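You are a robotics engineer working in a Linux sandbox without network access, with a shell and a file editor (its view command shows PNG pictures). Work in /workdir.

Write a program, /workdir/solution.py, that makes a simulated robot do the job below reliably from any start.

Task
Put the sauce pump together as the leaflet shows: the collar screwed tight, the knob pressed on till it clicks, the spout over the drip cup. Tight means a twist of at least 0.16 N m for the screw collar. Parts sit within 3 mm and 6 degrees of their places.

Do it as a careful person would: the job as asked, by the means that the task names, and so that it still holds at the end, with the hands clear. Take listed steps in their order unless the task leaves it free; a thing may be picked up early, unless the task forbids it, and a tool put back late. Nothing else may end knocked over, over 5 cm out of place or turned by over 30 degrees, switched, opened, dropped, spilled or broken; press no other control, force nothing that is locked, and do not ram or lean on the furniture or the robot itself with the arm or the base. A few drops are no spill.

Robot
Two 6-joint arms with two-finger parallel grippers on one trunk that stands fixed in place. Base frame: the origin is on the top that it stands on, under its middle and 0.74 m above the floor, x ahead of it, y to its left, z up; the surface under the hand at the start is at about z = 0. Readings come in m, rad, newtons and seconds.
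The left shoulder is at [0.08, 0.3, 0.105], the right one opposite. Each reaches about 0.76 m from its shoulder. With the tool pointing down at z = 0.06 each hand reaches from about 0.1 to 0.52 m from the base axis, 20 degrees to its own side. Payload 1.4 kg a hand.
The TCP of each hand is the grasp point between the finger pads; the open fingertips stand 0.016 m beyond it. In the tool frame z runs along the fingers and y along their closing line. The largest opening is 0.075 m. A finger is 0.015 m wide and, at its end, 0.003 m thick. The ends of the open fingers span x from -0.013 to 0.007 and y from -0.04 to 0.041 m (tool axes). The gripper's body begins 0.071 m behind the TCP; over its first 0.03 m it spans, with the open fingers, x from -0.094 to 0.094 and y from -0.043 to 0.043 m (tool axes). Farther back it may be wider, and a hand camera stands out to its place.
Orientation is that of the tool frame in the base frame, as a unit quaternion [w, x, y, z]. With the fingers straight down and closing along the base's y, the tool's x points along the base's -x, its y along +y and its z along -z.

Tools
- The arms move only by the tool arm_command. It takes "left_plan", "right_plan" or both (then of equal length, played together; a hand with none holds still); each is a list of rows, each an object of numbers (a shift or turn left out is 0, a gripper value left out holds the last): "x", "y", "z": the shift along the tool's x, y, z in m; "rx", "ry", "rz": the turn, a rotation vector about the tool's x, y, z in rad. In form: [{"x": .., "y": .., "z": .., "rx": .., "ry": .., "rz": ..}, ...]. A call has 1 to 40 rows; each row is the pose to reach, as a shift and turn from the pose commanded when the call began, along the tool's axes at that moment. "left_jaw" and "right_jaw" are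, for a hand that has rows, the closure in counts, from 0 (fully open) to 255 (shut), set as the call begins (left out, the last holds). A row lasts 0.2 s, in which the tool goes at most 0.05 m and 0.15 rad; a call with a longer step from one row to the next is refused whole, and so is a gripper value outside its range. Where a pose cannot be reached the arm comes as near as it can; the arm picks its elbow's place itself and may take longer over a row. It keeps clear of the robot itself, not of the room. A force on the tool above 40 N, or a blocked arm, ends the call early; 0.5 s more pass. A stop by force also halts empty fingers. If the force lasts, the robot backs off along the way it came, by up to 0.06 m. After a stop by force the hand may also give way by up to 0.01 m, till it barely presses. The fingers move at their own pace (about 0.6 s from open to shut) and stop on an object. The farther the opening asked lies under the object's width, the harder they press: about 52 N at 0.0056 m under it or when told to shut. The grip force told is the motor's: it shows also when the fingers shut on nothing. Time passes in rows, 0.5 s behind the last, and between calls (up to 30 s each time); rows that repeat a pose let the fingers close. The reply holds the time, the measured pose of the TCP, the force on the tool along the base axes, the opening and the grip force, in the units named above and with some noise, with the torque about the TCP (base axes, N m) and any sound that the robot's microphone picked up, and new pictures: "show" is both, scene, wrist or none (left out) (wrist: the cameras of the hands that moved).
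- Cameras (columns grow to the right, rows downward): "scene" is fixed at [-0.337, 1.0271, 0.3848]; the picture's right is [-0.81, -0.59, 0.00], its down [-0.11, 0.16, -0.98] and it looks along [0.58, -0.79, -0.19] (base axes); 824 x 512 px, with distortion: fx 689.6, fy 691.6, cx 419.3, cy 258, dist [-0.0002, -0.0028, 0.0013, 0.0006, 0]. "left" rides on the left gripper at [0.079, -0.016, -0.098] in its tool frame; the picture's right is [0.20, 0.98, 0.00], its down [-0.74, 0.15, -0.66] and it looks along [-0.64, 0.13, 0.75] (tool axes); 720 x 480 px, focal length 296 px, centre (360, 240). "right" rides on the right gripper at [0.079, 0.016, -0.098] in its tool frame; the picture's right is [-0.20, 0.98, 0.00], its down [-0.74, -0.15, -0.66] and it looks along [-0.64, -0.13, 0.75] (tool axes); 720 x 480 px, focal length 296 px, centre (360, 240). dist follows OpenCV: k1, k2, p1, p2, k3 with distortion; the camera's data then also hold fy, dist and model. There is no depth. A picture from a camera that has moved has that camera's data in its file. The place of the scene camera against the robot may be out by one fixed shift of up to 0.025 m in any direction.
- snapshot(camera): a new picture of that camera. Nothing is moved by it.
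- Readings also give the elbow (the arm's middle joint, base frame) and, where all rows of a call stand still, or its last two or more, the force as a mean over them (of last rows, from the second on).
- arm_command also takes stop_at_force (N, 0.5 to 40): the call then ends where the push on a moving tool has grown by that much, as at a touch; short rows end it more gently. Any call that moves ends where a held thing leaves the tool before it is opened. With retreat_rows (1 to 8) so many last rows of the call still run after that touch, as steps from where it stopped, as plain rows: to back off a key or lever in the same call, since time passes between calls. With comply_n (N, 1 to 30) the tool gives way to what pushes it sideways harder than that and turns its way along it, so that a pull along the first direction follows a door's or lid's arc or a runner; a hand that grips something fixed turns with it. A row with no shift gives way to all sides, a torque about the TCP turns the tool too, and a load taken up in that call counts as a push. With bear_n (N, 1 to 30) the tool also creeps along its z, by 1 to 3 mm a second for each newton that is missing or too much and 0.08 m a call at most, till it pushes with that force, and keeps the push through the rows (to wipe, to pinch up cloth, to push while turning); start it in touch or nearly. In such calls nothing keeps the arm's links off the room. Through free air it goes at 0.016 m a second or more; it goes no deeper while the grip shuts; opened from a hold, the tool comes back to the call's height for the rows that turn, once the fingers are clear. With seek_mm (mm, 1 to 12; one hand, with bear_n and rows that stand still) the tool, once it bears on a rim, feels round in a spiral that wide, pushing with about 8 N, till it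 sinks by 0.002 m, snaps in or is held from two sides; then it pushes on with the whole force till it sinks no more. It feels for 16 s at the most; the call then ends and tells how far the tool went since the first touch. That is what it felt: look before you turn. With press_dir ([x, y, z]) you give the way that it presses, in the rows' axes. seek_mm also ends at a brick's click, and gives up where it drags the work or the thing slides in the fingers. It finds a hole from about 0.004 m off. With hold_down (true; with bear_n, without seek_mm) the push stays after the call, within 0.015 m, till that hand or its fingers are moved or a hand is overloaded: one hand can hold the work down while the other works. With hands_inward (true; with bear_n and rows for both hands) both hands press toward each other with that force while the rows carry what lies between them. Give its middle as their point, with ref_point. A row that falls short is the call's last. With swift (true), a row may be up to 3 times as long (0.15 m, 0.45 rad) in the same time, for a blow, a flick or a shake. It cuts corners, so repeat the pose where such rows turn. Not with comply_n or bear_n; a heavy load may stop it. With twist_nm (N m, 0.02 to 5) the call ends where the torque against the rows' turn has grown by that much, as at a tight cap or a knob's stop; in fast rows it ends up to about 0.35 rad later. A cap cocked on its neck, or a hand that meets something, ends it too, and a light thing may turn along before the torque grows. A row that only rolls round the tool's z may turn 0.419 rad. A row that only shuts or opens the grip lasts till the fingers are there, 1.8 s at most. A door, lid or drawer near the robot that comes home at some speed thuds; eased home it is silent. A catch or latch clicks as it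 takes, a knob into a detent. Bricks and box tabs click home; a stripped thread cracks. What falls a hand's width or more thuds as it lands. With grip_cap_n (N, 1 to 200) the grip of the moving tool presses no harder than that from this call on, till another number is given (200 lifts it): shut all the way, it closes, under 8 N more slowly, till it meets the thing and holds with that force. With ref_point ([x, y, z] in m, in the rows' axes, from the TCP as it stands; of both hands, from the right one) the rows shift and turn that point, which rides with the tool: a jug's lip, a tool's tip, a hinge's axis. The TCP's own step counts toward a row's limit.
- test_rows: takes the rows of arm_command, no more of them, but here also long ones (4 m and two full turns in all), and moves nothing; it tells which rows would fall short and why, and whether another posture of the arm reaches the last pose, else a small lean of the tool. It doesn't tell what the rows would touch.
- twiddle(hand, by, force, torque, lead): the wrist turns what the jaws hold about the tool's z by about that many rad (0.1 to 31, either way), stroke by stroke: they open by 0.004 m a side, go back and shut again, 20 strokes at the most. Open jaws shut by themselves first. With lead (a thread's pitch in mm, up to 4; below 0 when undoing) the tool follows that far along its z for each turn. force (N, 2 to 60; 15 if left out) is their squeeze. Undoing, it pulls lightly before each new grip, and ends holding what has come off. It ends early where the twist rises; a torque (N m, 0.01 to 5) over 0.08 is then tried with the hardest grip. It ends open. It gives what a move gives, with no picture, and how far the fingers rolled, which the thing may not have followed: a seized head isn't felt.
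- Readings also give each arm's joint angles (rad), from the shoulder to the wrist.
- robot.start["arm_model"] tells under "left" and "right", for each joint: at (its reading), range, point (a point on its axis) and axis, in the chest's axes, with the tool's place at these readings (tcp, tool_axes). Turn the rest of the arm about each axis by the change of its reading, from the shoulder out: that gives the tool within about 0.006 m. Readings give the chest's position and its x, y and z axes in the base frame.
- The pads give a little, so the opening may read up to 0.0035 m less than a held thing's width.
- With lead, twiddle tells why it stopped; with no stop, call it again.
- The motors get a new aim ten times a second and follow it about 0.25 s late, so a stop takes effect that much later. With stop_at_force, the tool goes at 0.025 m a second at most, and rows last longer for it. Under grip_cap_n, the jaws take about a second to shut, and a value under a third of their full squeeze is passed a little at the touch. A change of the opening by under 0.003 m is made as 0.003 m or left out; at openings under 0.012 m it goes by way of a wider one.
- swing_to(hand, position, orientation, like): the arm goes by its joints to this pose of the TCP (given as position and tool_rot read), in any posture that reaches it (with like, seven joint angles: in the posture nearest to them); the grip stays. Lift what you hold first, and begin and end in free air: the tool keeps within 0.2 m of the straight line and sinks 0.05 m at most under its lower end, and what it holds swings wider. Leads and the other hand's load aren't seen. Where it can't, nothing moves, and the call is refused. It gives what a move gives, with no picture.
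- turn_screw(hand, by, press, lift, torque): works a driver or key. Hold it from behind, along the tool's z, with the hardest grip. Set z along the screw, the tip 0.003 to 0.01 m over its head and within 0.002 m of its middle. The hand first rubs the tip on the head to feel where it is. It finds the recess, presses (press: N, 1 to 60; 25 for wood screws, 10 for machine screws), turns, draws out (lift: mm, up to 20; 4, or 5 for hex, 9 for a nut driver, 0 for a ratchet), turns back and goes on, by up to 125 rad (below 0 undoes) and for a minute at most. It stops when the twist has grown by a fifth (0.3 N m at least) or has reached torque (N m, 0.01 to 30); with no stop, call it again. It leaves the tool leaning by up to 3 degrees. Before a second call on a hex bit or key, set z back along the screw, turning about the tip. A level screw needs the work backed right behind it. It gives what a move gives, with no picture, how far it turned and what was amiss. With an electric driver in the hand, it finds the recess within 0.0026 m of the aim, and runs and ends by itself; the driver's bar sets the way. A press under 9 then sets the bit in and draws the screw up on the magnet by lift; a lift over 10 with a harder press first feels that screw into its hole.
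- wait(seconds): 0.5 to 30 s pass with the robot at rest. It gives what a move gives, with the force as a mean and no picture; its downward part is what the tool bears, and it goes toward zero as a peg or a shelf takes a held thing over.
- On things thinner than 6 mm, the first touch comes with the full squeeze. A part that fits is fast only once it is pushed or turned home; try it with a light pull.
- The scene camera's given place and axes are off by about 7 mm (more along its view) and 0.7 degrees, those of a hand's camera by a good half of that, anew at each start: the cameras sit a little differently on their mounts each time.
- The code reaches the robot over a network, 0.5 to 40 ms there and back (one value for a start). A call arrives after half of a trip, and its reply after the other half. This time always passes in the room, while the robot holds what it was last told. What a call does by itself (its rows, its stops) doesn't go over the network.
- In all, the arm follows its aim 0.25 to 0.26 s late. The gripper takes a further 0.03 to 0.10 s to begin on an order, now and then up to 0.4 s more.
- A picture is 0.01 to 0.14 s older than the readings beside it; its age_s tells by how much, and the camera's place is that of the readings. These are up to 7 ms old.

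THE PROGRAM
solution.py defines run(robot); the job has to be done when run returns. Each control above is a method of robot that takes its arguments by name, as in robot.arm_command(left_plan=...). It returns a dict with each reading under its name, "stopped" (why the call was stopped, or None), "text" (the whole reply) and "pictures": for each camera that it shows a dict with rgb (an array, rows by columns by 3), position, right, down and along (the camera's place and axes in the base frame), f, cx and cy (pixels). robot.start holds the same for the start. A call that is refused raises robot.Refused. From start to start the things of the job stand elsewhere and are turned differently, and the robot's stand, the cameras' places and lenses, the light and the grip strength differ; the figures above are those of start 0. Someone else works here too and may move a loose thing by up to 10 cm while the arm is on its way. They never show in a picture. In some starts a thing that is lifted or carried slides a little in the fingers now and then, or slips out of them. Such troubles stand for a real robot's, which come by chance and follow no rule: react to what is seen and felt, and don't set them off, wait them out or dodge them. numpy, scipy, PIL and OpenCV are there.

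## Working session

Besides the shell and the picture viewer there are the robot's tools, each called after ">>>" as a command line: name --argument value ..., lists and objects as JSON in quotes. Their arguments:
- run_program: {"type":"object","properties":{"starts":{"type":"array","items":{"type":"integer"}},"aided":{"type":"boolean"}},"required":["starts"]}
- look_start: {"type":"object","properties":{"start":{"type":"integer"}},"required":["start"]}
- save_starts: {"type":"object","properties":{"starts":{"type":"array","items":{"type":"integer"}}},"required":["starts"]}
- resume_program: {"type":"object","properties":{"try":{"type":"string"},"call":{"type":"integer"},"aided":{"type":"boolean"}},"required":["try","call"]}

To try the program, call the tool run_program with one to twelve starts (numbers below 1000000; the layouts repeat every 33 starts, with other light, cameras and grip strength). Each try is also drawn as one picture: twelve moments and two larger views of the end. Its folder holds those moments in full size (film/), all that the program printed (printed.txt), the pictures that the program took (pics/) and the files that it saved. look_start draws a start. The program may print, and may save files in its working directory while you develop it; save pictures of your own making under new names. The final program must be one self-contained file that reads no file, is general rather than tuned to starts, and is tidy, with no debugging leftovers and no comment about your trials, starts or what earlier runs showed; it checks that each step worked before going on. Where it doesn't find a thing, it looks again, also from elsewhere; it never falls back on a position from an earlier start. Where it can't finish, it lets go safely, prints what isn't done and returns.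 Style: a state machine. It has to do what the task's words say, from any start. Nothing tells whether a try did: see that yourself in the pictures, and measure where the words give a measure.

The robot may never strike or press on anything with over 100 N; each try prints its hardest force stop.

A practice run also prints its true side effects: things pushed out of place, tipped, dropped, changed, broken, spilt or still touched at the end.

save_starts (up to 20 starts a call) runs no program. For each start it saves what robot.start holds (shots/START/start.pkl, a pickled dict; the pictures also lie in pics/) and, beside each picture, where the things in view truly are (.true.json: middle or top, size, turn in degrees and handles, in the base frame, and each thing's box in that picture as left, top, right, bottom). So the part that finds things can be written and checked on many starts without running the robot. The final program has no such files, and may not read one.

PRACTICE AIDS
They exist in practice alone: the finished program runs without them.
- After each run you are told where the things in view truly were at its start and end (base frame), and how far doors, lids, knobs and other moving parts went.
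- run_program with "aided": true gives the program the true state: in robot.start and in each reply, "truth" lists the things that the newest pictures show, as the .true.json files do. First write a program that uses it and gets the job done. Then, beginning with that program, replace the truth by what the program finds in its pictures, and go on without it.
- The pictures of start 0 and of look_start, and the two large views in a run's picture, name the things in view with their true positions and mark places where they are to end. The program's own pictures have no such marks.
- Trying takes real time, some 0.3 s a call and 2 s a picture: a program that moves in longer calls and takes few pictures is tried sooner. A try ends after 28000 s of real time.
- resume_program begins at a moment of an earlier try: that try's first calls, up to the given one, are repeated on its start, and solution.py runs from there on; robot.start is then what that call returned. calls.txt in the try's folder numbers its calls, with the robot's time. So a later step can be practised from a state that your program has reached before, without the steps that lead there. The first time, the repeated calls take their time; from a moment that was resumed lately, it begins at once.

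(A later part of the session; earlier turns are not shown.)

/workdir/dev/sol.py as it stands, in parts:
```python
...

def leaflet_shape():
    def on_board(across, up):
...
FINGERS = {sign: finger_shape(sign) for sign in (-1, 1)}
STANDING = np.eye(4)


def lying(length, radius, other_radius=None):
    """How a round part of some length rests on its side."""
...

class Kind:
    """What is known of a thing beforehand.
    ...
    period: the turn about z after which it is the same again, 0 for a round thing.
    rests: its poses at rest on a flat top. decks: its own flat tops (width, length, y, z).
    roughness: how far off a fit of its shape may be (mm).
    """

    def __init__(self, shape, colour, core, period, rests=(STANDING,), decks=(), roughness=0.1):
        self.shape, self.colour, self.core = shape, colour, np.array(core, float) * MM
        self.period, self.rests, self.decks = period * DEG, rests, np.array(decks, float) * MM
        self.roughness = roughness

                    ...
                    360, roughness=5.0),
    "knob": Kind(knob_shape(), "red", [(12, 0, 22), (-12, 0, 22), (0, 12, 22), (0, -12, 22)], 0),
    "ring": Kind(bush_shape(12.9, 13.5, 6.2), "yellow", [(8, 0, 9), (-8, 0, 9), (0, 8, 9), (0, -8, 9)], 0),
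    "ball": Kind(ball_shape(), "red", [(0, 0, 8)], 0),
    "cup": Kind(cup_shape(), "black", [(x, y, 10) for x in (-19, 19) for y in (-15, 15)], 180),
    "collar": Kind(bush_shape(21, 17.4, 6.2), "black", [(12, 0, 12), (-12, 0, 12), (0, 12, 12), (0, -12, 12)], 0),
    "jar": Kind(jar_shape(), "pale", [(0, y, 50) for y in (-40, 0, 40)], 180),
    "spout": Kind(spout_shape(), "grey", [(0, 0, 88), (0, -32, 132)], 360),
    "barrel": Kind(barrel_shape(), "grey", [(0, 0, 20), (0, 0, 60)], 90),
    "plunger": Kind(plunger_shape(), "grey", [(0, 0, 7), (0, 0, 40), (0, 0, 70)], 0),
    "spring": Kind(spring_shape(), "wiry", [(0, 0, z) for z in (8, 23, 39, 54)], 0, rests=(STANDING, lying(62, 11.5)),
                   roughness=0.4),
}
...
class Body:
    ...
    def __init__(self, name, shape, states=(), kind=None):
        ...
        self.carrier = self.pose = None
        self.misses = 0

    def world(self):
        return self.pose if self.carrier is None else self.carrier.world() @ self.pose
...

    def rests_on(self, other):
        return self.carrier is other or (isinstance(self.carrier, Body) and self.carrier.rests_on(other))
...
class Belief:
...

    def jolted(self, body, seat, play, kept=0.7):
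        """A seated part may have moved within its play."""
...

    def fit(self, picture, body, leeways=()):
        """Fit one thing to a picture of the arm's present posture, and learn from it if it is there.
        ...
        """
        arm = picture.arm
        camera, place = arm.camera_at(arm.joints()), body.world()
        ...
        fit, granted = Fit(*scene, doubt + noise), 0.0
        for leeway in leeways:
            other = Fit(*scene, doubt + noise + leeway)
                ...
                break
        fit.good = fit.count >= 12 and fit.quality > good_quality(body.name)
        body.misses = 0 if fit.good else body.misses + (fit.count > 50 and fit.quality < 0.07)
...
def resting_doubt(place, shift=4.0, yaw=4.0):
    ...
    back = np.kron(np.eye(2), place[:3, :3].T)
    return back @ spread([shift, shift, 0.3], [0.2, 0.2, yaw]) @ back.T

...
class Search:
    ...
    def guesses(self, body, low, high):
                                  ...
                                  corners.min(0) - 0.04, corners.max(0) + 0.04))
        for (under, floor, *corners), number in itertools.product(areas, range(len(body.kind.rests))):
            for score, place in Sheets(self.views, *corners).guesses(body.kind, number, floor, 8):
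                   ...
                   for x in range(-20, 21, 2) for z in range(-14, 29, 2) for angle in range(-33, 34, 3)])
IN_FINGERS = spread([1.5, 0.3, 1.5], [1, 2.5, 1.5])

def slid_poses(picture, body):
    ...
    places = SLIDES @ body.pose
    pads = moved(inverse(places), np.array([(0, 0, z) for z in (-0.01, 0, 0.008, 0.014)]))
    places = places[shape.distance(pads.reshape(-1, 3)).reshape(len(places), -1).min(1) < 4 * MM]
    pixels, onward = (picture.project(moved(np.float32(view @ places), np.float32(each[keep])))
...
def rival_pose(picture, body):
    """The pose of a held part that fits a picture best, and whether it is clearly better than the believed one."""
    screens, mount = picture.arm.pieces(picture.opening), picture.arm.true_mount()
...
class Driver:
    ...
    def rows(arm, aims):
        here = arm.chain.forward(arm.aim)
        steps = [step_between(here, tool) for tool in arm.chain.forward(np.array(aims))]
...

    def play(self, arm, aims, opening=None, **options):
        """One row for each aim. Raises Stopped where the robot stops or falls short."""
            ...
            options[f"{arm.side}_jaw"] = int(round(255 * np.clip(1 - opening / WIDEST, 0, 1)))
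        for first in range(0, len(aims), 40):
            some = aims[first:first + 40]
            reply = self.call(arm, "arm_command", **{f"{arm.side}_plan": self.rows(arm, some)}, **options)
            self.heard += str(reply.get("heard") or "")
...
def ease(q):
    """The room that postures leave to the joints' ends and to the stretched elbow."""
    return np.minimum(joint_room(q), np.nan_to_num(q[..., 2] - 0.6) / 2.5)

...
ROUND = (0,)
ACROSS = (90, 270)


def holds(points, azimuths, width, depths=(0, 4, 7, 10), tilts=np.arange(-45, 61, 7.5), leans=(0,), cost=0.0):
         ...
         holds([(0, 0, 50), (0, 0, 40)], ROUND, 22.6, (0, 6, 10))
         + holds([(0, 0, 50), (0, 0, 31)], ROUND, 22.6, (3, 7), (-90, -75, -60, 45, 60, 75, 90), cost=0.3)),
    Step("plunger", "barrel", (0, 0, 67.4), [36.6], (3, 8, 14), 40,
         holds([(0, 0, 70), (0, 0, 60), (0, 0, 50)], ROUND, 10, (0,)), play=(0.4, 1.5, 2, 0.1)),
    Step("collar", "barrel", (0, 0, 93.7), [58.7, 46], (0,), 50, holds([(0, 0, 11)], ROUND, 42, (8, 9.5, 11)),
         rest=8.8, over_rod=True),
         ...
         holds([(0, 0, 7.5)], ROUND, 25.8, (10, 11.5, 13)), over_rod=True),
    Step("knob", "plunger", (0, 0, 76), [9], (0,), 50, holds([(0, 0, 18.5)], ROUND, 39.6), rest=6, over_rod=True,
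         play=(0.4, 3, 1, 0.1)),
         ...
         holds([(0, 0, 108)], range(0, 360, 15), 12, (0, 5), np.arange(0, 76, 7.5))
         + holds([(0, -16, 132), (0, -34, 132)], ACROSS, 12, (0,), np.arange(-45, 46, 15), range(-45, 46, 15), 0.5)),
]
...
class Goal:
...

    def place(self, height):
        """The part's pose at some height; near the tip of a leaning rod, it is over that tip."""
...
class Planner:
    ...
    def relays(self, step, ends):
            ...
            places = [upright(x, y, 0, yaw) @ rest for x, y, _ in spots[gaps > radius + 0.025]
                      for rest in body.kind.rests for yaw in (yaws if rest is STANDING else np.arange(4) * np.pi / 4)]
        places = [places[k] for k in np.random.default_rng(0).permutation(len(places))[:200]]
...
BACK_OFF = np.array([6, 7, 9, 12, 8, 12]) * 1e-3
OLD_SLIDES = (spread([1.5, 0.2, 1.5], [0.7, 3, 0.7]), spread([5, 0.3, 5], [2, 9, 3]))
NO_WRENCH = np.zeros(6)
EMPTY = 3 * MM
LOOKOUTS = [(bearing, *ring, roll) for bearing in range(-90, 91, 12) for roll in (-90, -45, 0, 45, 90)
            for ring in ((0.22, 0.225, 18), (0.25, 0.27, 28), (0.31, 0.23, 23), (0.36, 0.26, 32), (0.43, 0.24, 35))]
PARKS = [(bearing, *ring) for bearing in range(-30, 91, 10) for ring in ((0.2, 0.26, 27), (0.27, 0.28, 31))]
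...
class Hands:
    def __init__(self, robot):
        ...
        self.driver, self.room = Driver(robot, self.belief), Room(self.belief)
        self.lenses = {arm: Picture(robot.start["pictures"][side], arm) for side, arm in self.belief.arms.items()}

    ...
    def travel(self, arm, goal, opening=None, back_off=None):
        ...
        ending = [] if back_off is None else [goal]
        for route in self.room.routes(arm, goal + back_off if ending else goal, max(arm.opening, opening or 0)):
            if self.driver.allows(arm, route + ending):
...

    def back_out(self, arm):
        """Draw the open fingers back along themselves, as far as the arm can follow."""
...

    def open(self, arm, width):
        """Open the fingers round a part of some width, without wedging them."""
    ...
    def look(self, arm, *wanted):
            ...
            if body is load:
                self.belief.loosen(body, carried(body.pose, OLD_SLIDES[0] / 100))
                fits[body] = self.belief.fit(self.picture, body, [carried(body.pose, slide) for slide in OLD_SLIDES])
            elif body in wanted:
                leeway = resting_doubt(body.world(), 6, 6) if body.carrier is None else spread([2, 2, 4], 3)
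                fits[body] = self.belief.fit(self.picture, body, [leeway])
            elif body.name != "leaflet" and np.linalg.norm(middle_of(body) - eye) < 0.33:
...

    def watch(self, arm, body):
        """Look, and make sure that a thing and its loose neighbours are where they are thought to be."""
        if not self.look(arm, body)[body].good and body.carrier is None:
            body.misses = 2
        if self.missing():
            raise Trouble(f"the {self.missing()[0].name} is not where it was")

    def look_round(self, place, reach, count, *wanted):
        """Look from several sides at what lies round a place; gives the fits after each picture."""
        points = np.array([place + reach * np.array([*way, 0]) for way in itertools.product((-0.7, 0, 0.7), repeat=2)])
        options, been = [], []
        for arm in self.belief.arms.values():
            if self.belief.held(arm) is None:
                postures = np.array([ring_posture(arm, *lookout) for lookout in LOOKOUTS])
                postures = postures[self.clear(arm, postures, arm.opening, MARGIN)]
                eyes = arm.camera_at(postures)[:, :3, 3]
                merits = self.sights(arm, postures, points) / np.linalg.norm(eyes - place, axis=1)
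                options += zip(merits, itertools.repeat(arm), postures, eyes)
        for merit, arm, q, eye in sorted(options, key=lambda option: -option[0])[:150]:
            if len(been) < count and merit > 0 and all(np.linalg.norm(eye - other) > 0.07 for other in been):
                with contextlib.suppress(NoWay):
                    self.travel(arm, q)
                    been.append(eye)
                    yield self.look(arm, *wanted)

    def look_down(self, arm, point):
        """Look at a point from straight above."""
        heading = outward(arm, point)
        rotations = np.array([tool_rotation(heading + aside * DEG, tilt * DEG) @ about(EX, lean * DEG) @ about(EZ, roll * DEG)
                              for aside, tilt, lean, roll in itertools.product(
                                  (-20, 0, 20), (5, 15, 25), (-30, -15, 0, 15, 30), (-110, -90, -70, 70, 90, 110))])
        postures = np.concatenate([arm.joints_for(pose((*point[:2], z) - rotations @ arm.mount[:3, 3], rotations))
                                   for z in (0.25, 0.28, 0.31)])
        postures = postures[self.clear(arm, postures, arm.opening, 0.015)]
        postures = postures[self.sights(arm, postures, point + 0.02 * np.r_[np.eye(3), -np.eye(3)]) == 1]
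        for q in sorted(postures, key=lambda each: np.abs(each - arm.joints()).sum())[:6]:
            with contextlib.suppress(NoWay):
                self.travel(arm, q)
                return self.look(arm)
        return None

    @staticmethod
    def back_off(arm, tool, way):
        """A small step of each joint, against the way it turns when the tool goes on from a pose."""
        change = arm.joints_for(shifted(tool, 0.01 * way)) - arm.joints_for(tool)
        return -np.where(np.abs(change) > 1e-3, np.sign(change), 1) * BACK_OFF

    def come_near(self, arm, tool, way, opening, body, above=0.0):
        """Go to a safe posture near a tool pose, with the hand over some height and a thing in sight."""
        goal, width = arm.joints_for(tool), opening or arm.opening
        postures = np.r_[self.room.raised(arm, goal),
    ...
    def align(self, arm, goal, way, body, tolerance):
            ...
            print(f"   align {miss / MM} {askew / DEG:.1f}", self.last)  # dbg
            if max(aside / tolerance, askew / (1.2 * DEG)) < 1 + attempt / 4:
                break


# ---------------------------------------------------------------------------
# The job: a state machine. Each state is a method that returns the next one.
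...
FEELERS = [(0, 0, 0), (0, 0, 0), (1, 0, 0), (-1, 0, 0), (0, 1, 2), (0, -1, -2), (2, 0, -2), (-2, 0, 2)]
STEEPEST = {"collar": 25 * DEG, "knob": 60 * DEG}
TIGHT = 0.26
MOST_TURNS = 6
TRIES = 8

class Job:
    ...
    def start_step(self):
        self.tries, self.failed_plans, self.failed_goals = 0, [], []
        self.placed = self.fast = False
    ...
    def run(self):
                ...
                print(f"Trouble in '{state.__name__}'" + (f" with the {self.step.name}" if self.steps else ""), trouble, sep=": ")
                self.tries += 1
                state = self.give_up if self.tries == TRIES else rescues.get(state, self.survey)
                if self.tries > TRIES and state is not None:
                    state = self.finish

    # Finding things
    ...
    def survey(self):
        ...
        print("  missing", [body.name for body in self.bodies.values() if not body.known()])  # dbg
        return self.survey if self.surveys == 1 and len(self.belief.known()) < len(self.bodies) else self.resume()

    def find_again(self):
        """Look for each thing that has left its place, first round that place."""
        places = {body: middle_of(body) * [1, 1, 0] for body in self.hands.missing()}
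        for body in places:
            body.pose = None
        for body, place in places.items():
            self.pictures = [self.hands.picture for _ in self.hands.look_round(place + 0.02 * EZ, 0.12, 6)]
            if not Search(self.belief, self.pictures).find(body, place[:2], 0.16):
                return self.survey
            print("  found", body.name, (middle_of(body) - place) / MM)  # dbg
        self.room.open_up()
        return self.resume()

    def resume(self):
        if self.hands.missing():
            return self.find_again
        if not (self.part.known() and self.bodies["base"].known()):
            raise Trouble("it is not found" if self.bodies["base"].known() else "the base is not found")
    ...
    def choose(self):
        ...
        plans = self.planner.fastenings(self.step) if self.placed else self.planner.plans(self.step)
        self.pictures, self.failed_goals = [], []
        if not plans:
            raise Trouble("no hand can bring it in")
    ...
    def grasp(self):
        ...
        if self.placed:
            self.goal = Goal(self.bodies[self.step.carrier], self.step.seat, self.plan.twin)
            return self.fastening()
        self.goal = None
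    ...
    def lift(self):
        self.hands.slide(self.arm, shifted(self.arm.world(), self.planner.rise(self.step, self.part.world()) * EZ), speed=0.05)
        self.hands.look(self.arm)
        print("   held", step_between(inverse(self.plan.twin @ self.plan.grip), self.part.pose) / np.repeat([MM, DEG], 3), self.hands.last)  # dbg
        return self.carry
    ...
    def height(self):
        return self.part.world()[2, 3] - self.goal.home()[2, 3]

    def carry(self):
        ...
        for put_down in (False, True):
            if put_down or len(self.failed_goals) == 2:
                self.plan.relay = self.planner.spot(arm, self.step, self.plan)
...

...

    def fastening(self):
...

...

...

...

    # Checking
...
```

```bash
cd /workdir/dev; python - <<'E'
def edit(name,*pairs):
    p=f'/workdir/dev/src/{name}.py';s=open(p).read()
    for a,b in pairs:
        if isinstance(a,tuple):
            i=s.index(a[0]);j=s.index(a[1],i) if a[1] else len(s);s=s[:i]+b+s[j:]
        else:
            assert s.count(a)==1,(name,a,s.count(a));s=s.replace(a,b)
    open(p,'w').write(s)
import inspect
open('/workdir/dev/ed.py','w').write('''def edit(name,*pairs):
    """(old,new) or ((from,upto),new)"""
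    p=f'/workdir/dev/src/{name}.py';s=open(p).read()
    for a,b in pairs:
        if isinstance(a,tuple):
            i=s.index(a[0]);j=s.index(a[1],i) if a[1] else len(s);s=s[:i]+b+s[j:]
        else:
            assert s.count(a)==1,(name,a,s.count(a));s=s.replace(a,b)
    open(p,'w').write(s)
''')
edit('c_models',
(("def lying(","class Kind:"),'''def resting(shape, down):
    """How a shape rests on that face of its hull which looks most nearly in some direction."""
    faces = ConvexHull(np.concatenate(shape.hulls)).equations
    face = faces[np.argmax(faces[:, :3] @ unit(np.array(down)))]
    rotation = turn(unit(np.cross(EZ, face[:3])) * np.arccos(-face[2]))
    return pose(np.r_[-(rotation @ shape.middle)[:2], -face[3]], rotation)


'''),
("rests: its poses at rest on a flat top. decks: its own flat tops (width, length, y, z).\n","falls: its sides on which it may lie after a fall. decks: its own flat tops (width, length, y, z).\n"),
("rests=(STANDING,), decks=()","falls=(), decks=()"),
("self.period, self.rests, self.decks = period * DEG, rests, np.array(decks, float) * MM\n        self.roughness = roughness",
 "self.period, self.decks, self.roughness = period * DEG, np.array(decks, float) * MM, roughness\n        self.rests = [STANDING] + [resting(shape, down) for down in falls]"),
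(('    "knob": Kind(','    "ball": Kind'),'''    "knob": Kind(knob_shape(), "red", [(12, 0, 22), (-12, 0, 22), (0, 12, 22), (0, -12, 22)], 0, [(0.1, 1, -0.5)]),
    "ring": Kind(bush_shape(12.9, 13.5, 6.2), "yellow", [(8, 0, 9), (-8, 0, 9), (0, 8, 9), (0, -8, 9)], 0, [SIDE]),
'''),
("(0, -12, 12)], 0),","(0, -12, 12)], 0, [SIDE]),"),
("(0, -32, 132)], 360),","(0, -32, 132)], 360, [(1, -0.07, -0.08), (-1, -0.07, -0.08)]),"),
("(0, 0, 60)], 90),","(0, 0, 60)], 90, [(0.1, 1, -0.1)]),"),
("(0, 0, 70)], 0),","(0, 0, 70)], 0, [(0.1, 1, 0.1)]),"),
("0, rests=(STANDING, lying(62, 11.5)),\n                   roughness=0.4),","0, [SIDE], roughness=0.4),"),
("STANDING = np.eye(4)\n","STANDING = np.eye(4)\nSIDE = (0.1, 1, 0)\n"))
edit('e_belief',
("        self.misses = 0\n\n","        self.misses, self.may_lie = 0, name == \"spring\"\n\n"),
("    def rests_on(self, other):",'''    def rests(self):
        return self.kind.rests[:None if self.may_lie else 1]

    def root(self):
        return self.carrier.root() if isinstance(self.carrier, Body) else self

    def rests_on(self, other):'''),
(("    def fit(self, picture, body, leeways","        arm = picture.arm"),'''    def fit(self, picture, body, leeway=None):
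        """Fit one thing to a picture of the arm's present posture, and learn from it if it is there.

        Leeway is a further doubt, which is granted where the thing fits much better for it.
        """
'''),
(("        for leeway in leeways:","        fit.good ="),'''        if leeway is not None:
            other = Fit(*scene, doubt + noise + leeway)
            surprise = other.step @ np.linalg.solve(doubt + noise, other.step)
            if other.count >= 20 and other.quality > 1.25 * fit.quality + 0.05 and surprise > 16:
                fit, granted = other, leeway
'''))
edit('f_search',
("range(len(body.kind.rests))","range(len(body.rests()))"),
("    return back @ spread([shift, shift, 0.3], [0.2, 0.2, yaw]) @ back.T","    rolling = spread(0, [0, 0, 6 * (place[2, 2] < 0.9)])\n    return back @ spread([shift, shift, 0.3], [0.2, 0.2, yaw]) @ back.T + rolling"),
("    pads = moved(inverse(places), np.array([(0, 0, z) for z in (-0.01, 0, 0.008, 0.014)]))\n    places = places[shape.distance(pads.reshape(-1, 3)).reshape(len(places), -1).min(1) < 4 * MM]",
 "    pads = moved(inverse(places), PAD_POINTS + (picture.opening / 2 - 1.5 * MM) * EY)\n    places = places[np.min([shape.distance(pads[:, k]) for k in range(len(PAD_POINTS))], axis=0) < 1.5 * MM]\n    places = np.r_[body.pose[None], places]"),
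("IN_FINGERS = spread","PAD_POINTS = np.array([(x, 0, z) for x in (-5, 5) for z in (-12, -2, 6, 14)]) * MM\nIN_FINGERS = spread"),
("fits a picture best, and whether it is clearly better than the believed one.","fits a picture best, the merit of its believed pose, and that of the best."))
edit('g_driver',
(("        here = arm.chain.forward(arm.aim)","    def play("),'''        """Rows through some aims; a turn that passes half a circle goes on without a jump."""
        here, steps = arm.chain.forward(arm.aim), [np.zeros(6)]
        for tool in arm.chain.forward(np.array(aims)):
            steps.append(step_between(here, tool))
            if np.linalg.norm(steps[-1][3:] - steps[-2][3:]) > np.pi:
                steps[-1][3:] -= 2 * np.pi * unit(steps[-1][3:])
        return [dict(zip(("x", "y", "z", "rx", "ry", "rz"), map(float, step))) for step in steps[1:]]

'''),
("        for first in range(0, len(aims), 40):\n            some = aims[first:first + 40]\n",
 "        while len(aims):\n            turns = np.abs(np.array(aims[:40]) - arm.aim) @ [1, 0, 0, 1, 1, 1]\n            count = max(np.cumprod(turns < 3.0).sum(), 1)\n            some, aims = aims[:count], aims[count:]\n"))
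edit('h_room',
('''joints' ends and to the stretched elbow."""
    return np.minimum(joint_room(q), np.nan_to_num(q[..., 2] - 0.6) / 2.5)''',
'''joints' ends, to the stretched elbow and to the wrist's dead points."""
    others = np.minimum((q[..., 2] - 0.6) / 2.5, 1.3 - np.abs(q[..., 4] - np.pi / 2))
    return np.minimum(joint_room(q), np.nan_to_num(others))'''))
edit('i_planner',
("for rest in body.kind.rests for yaw","for rest in body.kind.rests[:1 + (body.name == \"spring\")] for yaw"),
('''    Step("knob", "plunger", (0, 0, 76), [9], (0,), 50, holds([(0, 0, 18.5)], ROUND, 39.6), rest=6, over_rod=True,''',
 '''    Step("knob", "plunger", (0, 0, 73.1), [11.9], (0,), 50, holds([(0, 0, 18.5)], ROUND, 39.6), rest=2, over_rod=True,'''),
('''holds([(0, 0, 70), (0, 0, 60), (0, 0, 50)], ROUND, 10, (0,)), play''','''holds([(0, 0, 70), (0, 0, 60), (0, 0, 50)], ROUND, 10, (0,))
         + holds([(0, 0, 62), (0, 0, 45)], ROUND, 10, (10, 12.5), SLANTS, cost=1), play'''),
("(3, 7), (-90, -75, -60, 45, 60, 75, 90), cost=0.3)","(3, 7), SLANTS, cost=0.3)"),
("ACROSS = (90, 270)\n","ACROSS = (90, 270)\nSLANTS = (-90, -75, -60, -45, 45, 60, 75, 90)\n"),
("         + holds([(0, -16, 132)","         + holds([(0, 0, 108)], (0, 180), 12, (8, 11), SLANTS, cost=1)\n         + holds([(0, -16, 132)"),
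("    def place(self, height):",'''    def height(self, part):
        return (part.world() @ inverse(self.twin))[2, 3] - self.home()[2, 3]

    def place(self, height):'''))
edit('j_hands',
(("OLD_SLIDES = ","NO_WRENCH"),""),
("for route in self.room.routes(arm, goal + back_off if ending else goal, max(arm.opening, opening or 0)):",
 "routes = self.room.routes(arm, goal + back_off if ending else goal, max(arm.opening, opening or 0))\n        for route in itertools.islice(routes, 6):"),
(("    def back_out(","    def open("),'''    def shift(self, arm, way, speed=0.05, **options):
        """Shift the tool straight along a way, as far as the arm can follow."""
        tools = between(arm.world(), shifted(arm.world(), way), 12)
        tools = tools[np.cumprod(joint_room(arm.joints_for(tools)) > 0.01) > 0]
        if len(tools):
            self.slide(arm, tools[-1], speed=speed, **options)

    def back_out(self, arm):
        """Draw the open fingers back along themselves."""
        self.shift(arm, -STANDOFF * arm.world()[:3, 2])
        self.driver.pin(arm)

'''),
('''carried(body.pose, OLD_SLIDES[0] / 100))
                fits[body] = self.belief.fit(self.picture, body, [carried(body.pose, slide) for slide in OLD_SLIDES])''',
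'''carried(body.pose, IN_FINGERS / 100))
                fits[body] = self.belief.fit(self.picture, body)'''),
("self.belief.fit(self.picture, body, [leeway])","self.belief.fit(self.picture, body, leeway)"),
(("    def watch(","    def look_round("),'''    def watch(self, arm, body):
        """Look, and make sure that a thing, its loose neighbours and the load are where they are thought to be."""
        root, load = body.root(), self.belief.held(arm)
        fits = self.look(arm, body)
        if root is not load and not any(fit.good for each, fit in fits.items() if each.root() is root):
            root.misses = 2
        if self.missing():
            raise Trouble(f"the {self.missing()[0].name} is not where it was")
        if load is not None and self.wariness > 0:
            _, own, best = rival_pose(self.picture, load)
            self.last += f" hold {own:.2f}/{best:.2f}"  # dbg
            if own < self.wariness * best:
                print("   ", self.last)  # dbg
                raise Trouble("it seems to have slid in the fingers")

    def examine(self, arm):
        """Find how the load lies in the fingers, from pictures whose backgrounds differ and so drop out."""
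        load, pictures = self.belief.held(arm), []
        postures = np.array([ring_posture(arm, *lookout) for lookout in LOOKOUTS if lookout[-1] == 0])
        postures = postures[self.clear(arm, postures, arm.opening, 0.035)]
        for q in sorted(postures, key=lambda each: np.abs(each - arm.joints()).sum()):
            if len(pictures) < 3 and all(abs(q[0] - arm.offsets[0] - each.reading[0]) > 0.3 for each in pictures):
                with contextlib.suppress(NoWay):
                    self.travel(arm, q)
                    pictures.append(self.driver.picture(arm))
        if pictures:
            pictures[-1].rgb = np.median([each.rgb for each in pictures], axis=0).astype(np.uint8)
            place, own, best = rival_pose(pictures[-1], load)
            print(f"   examined {own:.2f}/{best:.2f}", step_between(np.eye(4), place @ inverse(load.pose)) / np.repeat([MM, DEG], 3))  # dbg
            if best > 1.15 * own + 0.03:
                load.pose = place
                self.belief.loosen(load, carried(place, IN_FINGERS / 9))
            else:
                self.wariness -= 0.25

'''),
("        self.lenses = {","        self.picture, self.wariness = None, WARINESS\n        self.lenses = {"),
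("EMPTY = 3 * MM\n","EMPTY = 3 * MM\nWARINESS = 0.62\n"),
('''    def look_down(self, arm, point):
        """Look at a point from straight above."""
''','''    def look_down(self, arm, point):
        """Look at a point from straight above. Tells whether the hand can get there."""
'''),
('''                return self.look(arm)
        return None
''','''                self.look(arm)
                return True
        return False

    def colours_in(self, barrel):
        """The share of each colour in the barrel's mouth, looked into from above by either hand."""
        for arm in sorted(self.belief.arms.values(), key=lambda each: each is not self.picture.arm):
            if self.look_down(arm, barrel.world()[:3, 3]):
                mouth = self.picture.cover(arm.camera_at(arm.joints()), [(MOUTH, barrel.world())]) > 0
                return {colour: (self.picture.colours[mouth] == k).mean() for k, colour in enumerate(COLOURS)}
        return None
'''),
('''            if max(aside / tolerance, askew / (1.2 * DEG)) < 1 + attempt / 4:
                break
''','''            if max(aside / tolerance, askew / (1.2 * DEG)) < 1 + attempt / 4:
                return
            if attempt > 1 and aside > 6 * MM:
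                raise Trouble("the hand does not get there")
'''))
edit('c_models',("def leaflet_shape():",'''def mouth_shape():
    shape = Shape()
    shape.cylinder(10, 103, 104, edges="")
    return shape.done()


def leaflet_shape():'''),("STANDING = np.eye(4)\n","MOUTH = mouth_shape()\nSTANDING = np.eye(4)\n"))
edit('k_job',
('STEEPEST = {"collar": 25 * DEG, "knob": 60 * DEG}','STEEPEST = {"collar": 25 * DEG, "knob": 33 * DEG}'),
("TRIES = 8","TRIES = 14"),
("self.tries, self.failed_plans, self.failed_goals = 0, [], []","self.tries, self.misfits, self.presses, self.failed_plans = 0, 0, 0, []"),
('''                self.tries += 1
                state = self.give_up if self.tries == TRIES else rescues.get(state, self.survey)
                if self.tries > TRIES and state is not None:
                    state = self.finish
''','''                state = rescues.get(state, self.survey)
                self.tries += 3 if state == self.survey else 1
                if self.tries >= TRIES and state not in (None, self.finish):
                    state = self.give_up
'''),
(("    def find_again(","    def resume("),'''    def find_again(self):
        """Look for a thing that seems to have left its place, first round that place."""
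        body, self.pictures, seen = self.hands.missing()[0], [], []
        place = middle_of(body) * [1, 1, 0]
        for fits in self.hands.look_round(place + 0.02 * EZ, 0.12, 6, body):
            self.pictures.append(self.hands.picture)
            seen.append(fits[body].good)
            if seen == [True, True]:
                return self.resume
        body.pose = None
        if not Search(self.belief, self.pictures).find(body, place[:2], 0.16):
            return self.survey
        print("  found", body.name, (middle_of(body) - place) / MM, body.world()[:3, 2])  # dbg
        self.room.open_up()
        return self.resume

'''),
("len(self.bodies) else self.resume()","len(self.bodies) else self.resume"),
("        self.pictures, self.failed_goals = [], []\n","        self.pictures, self.misfits, self.hands.wariness = [], 0, WARINESS\n"),
('''        self.hands.look(self.arm)
        print("   held"''','''        self.hands.watch(self.arm, self.part)
        print("   held"'''),
("        return self.part.world()[2, 3] - self.goal.home()[2, 3]","        return self.goal.height(self.part)"),
('''            if put_down or len(self.failed_goals) == 2:
                self.plan.relay = self.planner.spot(arm, self.step, self.plan)''','''            if put_down or self.misfits == 2:
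                self.plan.relay = self.planner.spot(arm, self.step, self.plan)'''),
("goals[2 * len(self.failed_goals):]","goals[2 * self.misfits:]"),
(("    def lower(","    def fastening("),'''    def lower(self, height, speed, straight=False):
        """Move the part to some height. Tells how hard it then bears on something."""
        arm = self.arm
        tool = shifted(arm.world(), (height - self.height()) * EZ) if straight else self.tool_for(height)
        try:
            self.hands.slide(arm, tool, NO_WRENCH, speed, stop_at_force=15)
        except Stopped as stop:
            print("   ", stop)  # dbg
            return np.inf
        place, home = self.part.world(), self.goal.place(self.height())  # dbg
        print(f"   to {height / MM:.1f}: {self.height() / MM:.1f}", (place - home)[:2, 3] / MM, turn_vector(place[:3, :3] @ home[:3, :3].T) / DEG, f"{self.driver.force(arm)[2] - self.free_force:.1f} N")  # dbg
        return self.driver.force(arm)[2] - self.free_force

    def sink(self, height, speed):
        """Lower the part in short steps until it is under some height or is borne. Tells whether it is far enough."""
        lowest, stalls = self.goal.floor - (15 * MM if self.goal.bears else MM), 0
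        while self.height() > height and stalls < 2:
            before = self.height()
            force = self.lower(max(before - 4 * MM, lowest), speed, straight=True)
            stalls = 2 if force > 11 else (stalls + 1 + (force > 4.5)) * (before - self.height() < 1.2 * MM)
        return self.height() < max(height, self.goal.floor + 2.8 * MM)

    def descend(self):
        """Bring the part slowly through each narrow opening under it. Tells whether it has come all the way."""
        arm, goal = self.arm, self.goal
        for gate in goal.gates[goal.gates < self.height()]:
            if gate == goal.gates[0]:
                self.hands.align(arm, self.hover, -EZ, self.part, 0.6 * MM)
                self.free_force = self.driver.force(arm)[2]
            elif self.lower(gate + 6 * MM, 0.015) > 11:
                return False
            else:
                self.hands.look(arm)
                self.lower(gate + 4 * MM, 0.008)
            self.lower(max(gate + 1.5 * MM, goal.floor), 0.005, straight=True)
            if not self.sink(max(gate - 2 * MM, goal.floor + MM), 0.003):
                return False
            self.hands.look(arm)
            print(f"   seen {self.height() / MM:.1f}", self.hands.last)  # dbg
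        if self.height() > goal.floor + 8 * MM and self.lower(goal.floor + 4 * MM, 0.012) > 11:
            return False
        return self.sink(goal.floor + (-12 * MM if goal.bears else MM), 0.005)

    def insert(self):
        """Lower the part until it is borne or may be let go. Where it bears too early, try a little aside."""
        arm, goal, self.driver.heard = self.arm, self.goal, ""
        sight = about(EZ, np.arctan2(*(self.part.world() - arm.camera_at(arm.joints()))[1::-1, 3]))
        for along, across, askew in FEELERS:
            goal.aside, goal.askew = sight @ [along, across, 0] * 0.9 * MM, askew * DEG
            if self.descend() or goal.carrier is None:
                self.placed = self.plan.relay is None and self.step.rest > 0
                upright_enough = self.placed and arm.world()[2, 2] < -np.cos(STEEPEST[self.step.name])
                return self.fastening() if upright_enough else self.release
            self.lower(goal.gates[goal.gates > self.height() - 8 * MM].min(initial=goal.gates[0]) + 9 * MM, 0.02, True)
            self.jolted()
        self.misfits += 1
        raise Trouble("it does not go in")

'''),
(("    def press(","    def jolted("),'''    def press(self):
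        """Push the knob down ever harder until it clicks, then ease off."""
        arm, start, force = self.arm, self.arm.world(), 2
        while not self.clicked() and force < 34:
            before = self.height()
            self.bear(start, force, 0.02)
            place, home = self.part.world(), self.goal.place(self.height())  # dbg
            print(f"   press {force} z {self.height() / MM:.1f}", (place - home)[:2, 3] / MM, turn_vector(place[:3, :3] @ home[:3, :3].T) / DEG, self.driver.force(arm), self.driver.heard)  # dbg
            force += 2 * (before - self.height() < 0.6 * MM)
        for force in np.arange(force - 4, 0, -4):
            self.bear(start, force, 0.02)
        self.hands.slide(arm, shifted(start, -self.step.rest * self.clicked() * EZ), NO_WRENCH, 0.015)
        return self.release

    def clicked(self):
        return any(sound in self.driver.heard for sound in ("snap", "click"))

'''),
(("    def release(","    # Checking"),'''    def release(self):
        self.fast = self.fast or (self.placed and self.part.name == "knob" and self.clicked())
        if self.part.carrier is self.arm:
            loose = self.placed and not self.fast
            self.let_go(pose(self.height() * loose * EZ), 1.0 * loose)
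        self.hands.back_out(self.arm)
        return self.check

'''),
(("    def check(","        loose = self.placed and not self.fast\n        if self.off_seat"),'''    def seen_on_seat(self):
        """Whether the part shows on its seat; the ball and the spring show only down the barrel."""
        part = self.part
        seen = self.hands.look(self.arm, part)[part].good
        print("   seated", step_between(self.goal.seat, part.pose) / np.repeat([MM, DEG], 3), self.hands.last, self.driver.heard)  # dbg
        if part.name in ("ball", "spring") and not seen:
            shares = self.hands.colours_in(self.bodies["barrel"])
            print("   peek", shares and {k: round(float(v), 2) for k, v in shares.items()}, self.hands.last)  # dbg
            return shares is None or (shares["red"] > 0.05 if part.name == "ball" else shares["grey"] + shares["pale"] > 0.01)
        return seen or self.fast or any(fits[part].quality > 0.15 and fits[part].count > 30
                                        for fits in self.hands.look_round(middle_of(part), 0.03, 4, part))

    def check(self):
        """See that the part is where it was to go."""
        part, goal = self.part, self.goal
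        if self.plan.relay is not None:
            self.hands.watch(self.arm, part)
            return self.choose
        if not self.seen_on_seat():
            self.lose()
            raise Trouble("it is not on its seat")
'''),
('''        if self.off_seat(part, shifted(goal.seat, loose * np.clip(self.height(), 0, self.step.rest) * EZ)):
            self.placed = self.fast = False
            raise Trouble("it does not sit right")
        if not loose:''','''        if not self.fast and self.off_seat(part, shifted(goal.seat, loose * np.clip(self.height(), 0, self.step.rest) * EZ)):
            self.placed = False
            raise Trouble("it does not sit right")
        self.presses += loose
        if self.presses > 3:
            raise Trouble("it does not get fast")
        if not loose:'''),
("    def back_away(self):",'''    def lose(self):
        """The part has fallen, and may lie on its side."""
        self.belief.hand_over(self.part, None)
        self.part.misses, self.part.may_lie, self.placed = 2, True, False

    def back_away(self):'''),
(("    def take_up(","    def finish("),'''    def take_up(self):
        """Lift the part clear and see how it lies in the fingers; if it has left them, look for it."""
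        arm = self.arm
        self.driver.stay(arm, 2)
        if arm.opening < EMPTY:
            self.lose()
            return self.back_away
        over_goal = self.goal is not None and np.linalg.norm((self.part.world() - self.goal.place(0))[:2, 3]) < 0.03
        self.hands.shift(arm, (0.03 + (max(self.goal.gates[0] - self.height(), 0) if over_goal else 0)) * EZ)
        if over_goal:
            self.jolted()
        self.driver.pin(arm)
        self.hands.examine(arm)
        return self.resume

    def give_up(self):
        """Put down what a hand holds, on whatever is under it."""
        if self.steps and isinstance(self.part.carrier, Arm):
            with contextlib.suppress(Trouble):
                down = moved(self.part.world(), np.concatenate(self.part.shape.hulls))[:, 2].min()
                self.hands.shift(self.arm, -down * EZ, 0.02, wrench=NO_WRENCH, stop_at_force=10)
            self.hands.open(self.arm, self.plan.width)
            self.belief.hand_over(self.part, None)
            self.hands.back_out(self.arm)
        return self.finish

'''),
("            self.goal = Goal(self.bodies[self.step.carrier], self.step.seat, self.plan.twin)\n","            self.goal = Goal(self.bodies[self.step.carrier], self.step.seat, self.plan.twin)\n"))
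E
python mk.py dev devrun; python -c "
from sol import *
for n,k in KINDS.items():
    for r in k.rests[1:]: print(n,np.round(np.degrees(np.arccos(r[2,2])),1),np.round(moved(r,k.shape.middle[None])[0]/MM,1),np.round(r[2,:3],2))
"; cat t_plan.py
```

```text
knob 64.6 [ 0.   0.  16.3] [-0.18 -0.89  0.43]
ring 90.0 [ 0.   0.  12.7] [-0.2  -0.98  0.  ]
collar 90.0 [ 0.   0.  20.6] [-0.2  -0.98  0.  ]
spout 85.3 [ 0.   0.  11.6] [-1.    0.    0.08]
spout 85.3 [ 0.   0.  11.6] [1.   0.   0.08]
barrel 84.5 [ 0.   0.  20.1] [-0.19 -0.98  0.1 ]
plunger 95.5 [0.  0.  8.7] [-0.19 -0.98 -0.1 ]
spring 90.0 [ 0.   0.  11.1] [-0.2  -0.98  0.  ]
from logs import *
A=pickle.load(open('layouts.pkl','rb'))
def setup(s):
    T=A[s];B=Belief(pickle.load(open(f'/workdir/shots/{s}/start.pkl','rb')))
    for n,b in B.bodies.items():
        if n in T:
            p=truth_pose(n,T)
            if p is None: p=upright(*T[n]['centre'][:2],0,T[n]['yaw']*DEG)@b.kind.rests[1]
            B.put(b,None,p,spread(1,1))
    R=Room(B);R.open_up();return B,R,Planner(B,R)
if __name__=='__main__':
  for s in map(int,sys.argv[1:]):
    B,R,P=setup(s);out=[];t=time.time()
    if not B.bodies['base'].known(): continue
    for st in STEPS:
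        b=B.bodies[st.name]
        if b.known() and (st.name!='spout' or B.bodies['holder'].known()):
            pl=sorted(P.plans(st),key=lambda p:p.cost)
            if pl:
                p=pl[0];tilt=np.arctan2(-p.grip[2,0],-p.grip[2,2])/DEG
                out.append('%s %s%.1f/%d%s'%(st.name[:3],p.arm.side[0],p.cost,tilt,'*' if p.relay is not None else ''))
            else: out.append(st.name[:3]+' NONE')
        B.put(b,B.bodies[st.carrier],st.seat,spread(1,1))
        if st.rest:
            pl=sorted(P.fastenings(st),key=lambda p:p.cost)
            if pl: p=pl[0];out.append('[%s%.1f/%d]'%(p.arm.side[0],p.cost,np.arctan2(-p.grip[2,0],-p.grip[2,2])/DEG))
            else: out.append('[NONE]')
    print(s,'%ds'%(time.time()-t),' '.join(out),flush=True)
```

```bash
cd /workdir/dev; python - <<'E'
from ed import edit
edit('k_job',
('''        self.presses += loose
        if self.presses > 3:
            raise Trouble("it does not get fast")
        if not loose:
            print(f"The {part.name} is in place.")
''','''        self.fastenings += loose
        if not loose or self.fastenings > 3:
            print(f"The {part.name} is on, but it does not get fast." if loose else f"The {part.name} is in place.")
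            self.faults += [part.name] * loose
'''),
("self.tries, self.misfits, self.presses,","self.tries, self.misfits, self.fastenings,"),
("self.steps, self.surveys, self.pictures = list(STEPS), 0, []","self.steps, self.faults, self.surveys, self.pictures = list(STEPS), [], 0, []"),
('''                print(f"The {body.name} no longer sits right.")
''','''                print(f"The {body.name} no longer sits right.")
                self.faults.append(body.name)
'''),
('''        print("Not done: " + ", ".join(step.name for step in self.steps) if self.steps else "The pump is put together.")
''','''        undone = self.faults + [step.name for step in self.steps]
        print("Not done: " + ", ".join(undone) if undone else "The pump is put together.")
'''))
E
python mk.py dev devrun; cat > t_fall.py <<'E'
from t_plan import *
rng=np.random.default_rng(1)
for s in map(int,sys.argv[1:]):
    B,R,P=setup(s);out=[];t=time.time()
    if not B.bodies['base'].known(): continue
    for st in STEPS:
        b=B.bodies[st.name]
        if b.known() and len(b.kind.rests)>1 and (st.name!='spout' or B.bodies['holder'].known()):
            at=b.world()[:2,3]
            for k in range(50):
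                p=upright(*(at+rng.normal(size=2)*.05),0,rng.uniform(0,6.3))@b.kind.rests[rng.integers(1,len(b.kind.rests))]
                pts=moved(p,b.shape.points[::10])
                if min(o.shape.distance(moved(inverse(o.world()),pts)).min() for o in B.known() if o is not b)>.005: break
            B.put(b,None,p,spread(1,1));pl=sorted(P.plans(st),key=lambda p:p.cost)
            if pl:
                p=pl[0];tilt=np.arctan2(-p.grip[2,0],-p.grip[2,2])/DEG
                out.append('%s %s%.1f/%d%s'%(st.name[:3],p.arm.side[0],p.cost,tilt,'*' if p.relay is not None else ''))
            else: out.append(st.name[:3]+' NONE')
        B.put(b,B.bodies[st.carrier],st.seat,spread(1,1))
    print(s,'%ds'%(time.time()-t),' '.join(out),flush=True)
E
(OMP_NUM_THREADS=1 timeout 500 python t_fall.py 0 1 2 3 4 5 6 7 8 9 10 11 > /tmp/f.txt 2>&1 &  OMP_NUM_THREADS=1 timeout 500 python t_plan.py $(seq 0 31) > /tmp/p.txt 2>&1; wait); cat /tmp/f.txt; grep -c . /tmp/p.txt; grep NONE /tmp/p.txt; grep -o "kno [^ ]* [^ ]*" /tmp/p.txt | tr '\n' ' '; grep -o "spo [^ ]*" /tmp/p.txt | tr '\n' ' '
```

```text
0 5s bar l3.6/45 spr NONE plu NONE col r3.3/-37 rin NONE kno r1.5/45 spo r11.5/75*
1 5s bar NONE spr NONE plu NONE col NONE rin NONE kno NONE spo r8.3/75
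2 6s bar l8.2/-45* spr NONE plu r6.2/75 col NONE rin l3.8/-37 kno NONE spo r8.8/75
3 5s bar NONE spr NONE plu r6.7/75 col r3.1/52 rin NONE kno r2.6/59 spo r6.0/75
4 5s bar r4.7/52 spr NONE plu NONE col NONE rin NONE kno NONE spo r8.3/-45*
5 3s bar l4.0/52 spr NONE plu r8.1/90 col NONE rin r3.2/52 kno r2.7/45 spo NONE
6 5s bar l3.7/45 spr NONE plu l8.3/90 col r3.7/-45 rin r3.4/-37 spo r10.1/75*
7 4s bar l3.9/52 spr NONE plu l6.8/75 col NONE rin NONE kno l2.4/-37 spo NONE
8 5s bar l3.4/45 spr NONE plu r6.1/75 col NONE rin NONE kno r2.0/52 spo NONE
9 3s bar r5.7/59 spr NONE plu NONE col NONE rin r5.9/-45 kno r1.4/37 spo NONE
10 5s bar l9.4/-45* spr NONE plu NONE col NONE rin NONE kno l1.8/45 spo r7.8/90
11 6s bar NONE spr NONE plu NONE col NONE rin NONE kno r4.6/-14* spo NONE
32
0 7s cup l1.4/7 jar l0.0/7 lid l5.2/7* bar l1.7/22 bal l1.1/14 spr NONE plu r0.6/29 col r1.3/29 [l1.2/14] rin r1.8/29 kno l0.4/22 [l1.8/22] spo r6.9/29*
22 6s cup r3.9/22 jar l2.7/7* lid r1.4/7 bar r1.7/22 bal r1.3/14 spr NONE plu r0.3/14 col r0.9/22 [r1.2/14] rin r1.6/22 kno r0.5/22 [r1.8/22] spo r5.7/0*
kno l0.4/22 [l1.8/22] kno r0.9/29 [l2.1/22] kno l1.3/37 [l1.8/22] kno r1.6/45 [l1.8/22] kno r0.5/22 [l1.8/22] kno r0.7/29 [r3.3/29] kno l0.4/22 [l1.8/22] kno r0.5/22 [l1.8/22] kno r0.6/29 [r2.0/22] kno l0.3/22 [l1.8/22] kno r0.7/29 [r3.2/29] kno l0.9/29 [l3.3/29] kno l1.3/22 [l1.8/22] kno l0.4/22 [l1.8/22] kno r1.9/45 [l1.8/22] kno r0.6/29 [l1.8/22] kno l0.3/22 [l1.8/22] kno l3.0/52 [r1.8/22] kno r0.9/29 [r3.3/29] kno r2.1/52 [l1.8/22] kno r0.5/22 [r1.8/22] kno r0.8/29 [r1.8/22] kno l0.3/22 [l1.8/22] kno l0.8/29 [l1.8/22] kno l2.4/45 [r1.8/22] kno l1.4/37 [l1.8/22] kno r0.7/29 [r1.9/22] kno l0.6/29 [l2.0/22] kno r0.3/22 [r1.8/22] kno l0.4/22 [l1.8/22] spo r6.9/29* spo r1.2/37 spo r1.4/29 spo r1.9/29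 spo r1.8/15 spo r2.9/30 spo r5.9/14* spo l2.8/29 spo r0.9/29 spo r1.2/29 spo r6.1/14* spo r1.4/29 spo r3.6/30 spo r2.3/29 spo r2.7/14 spo l1.9/29 spo r1.4/29 spo l2.0/29 spo r0.8/29 spo r0.8/29 spo r0.7/29 spo l1.7/15 spo r5.7/0* spo r5.3/14* spo l1.9/29 spo r1.4/29 spo r0.8/29 spo l1.8/15 spo r5.2/14* spo r1.4/29 spo r0.8/29 spo l2.0/29 
```

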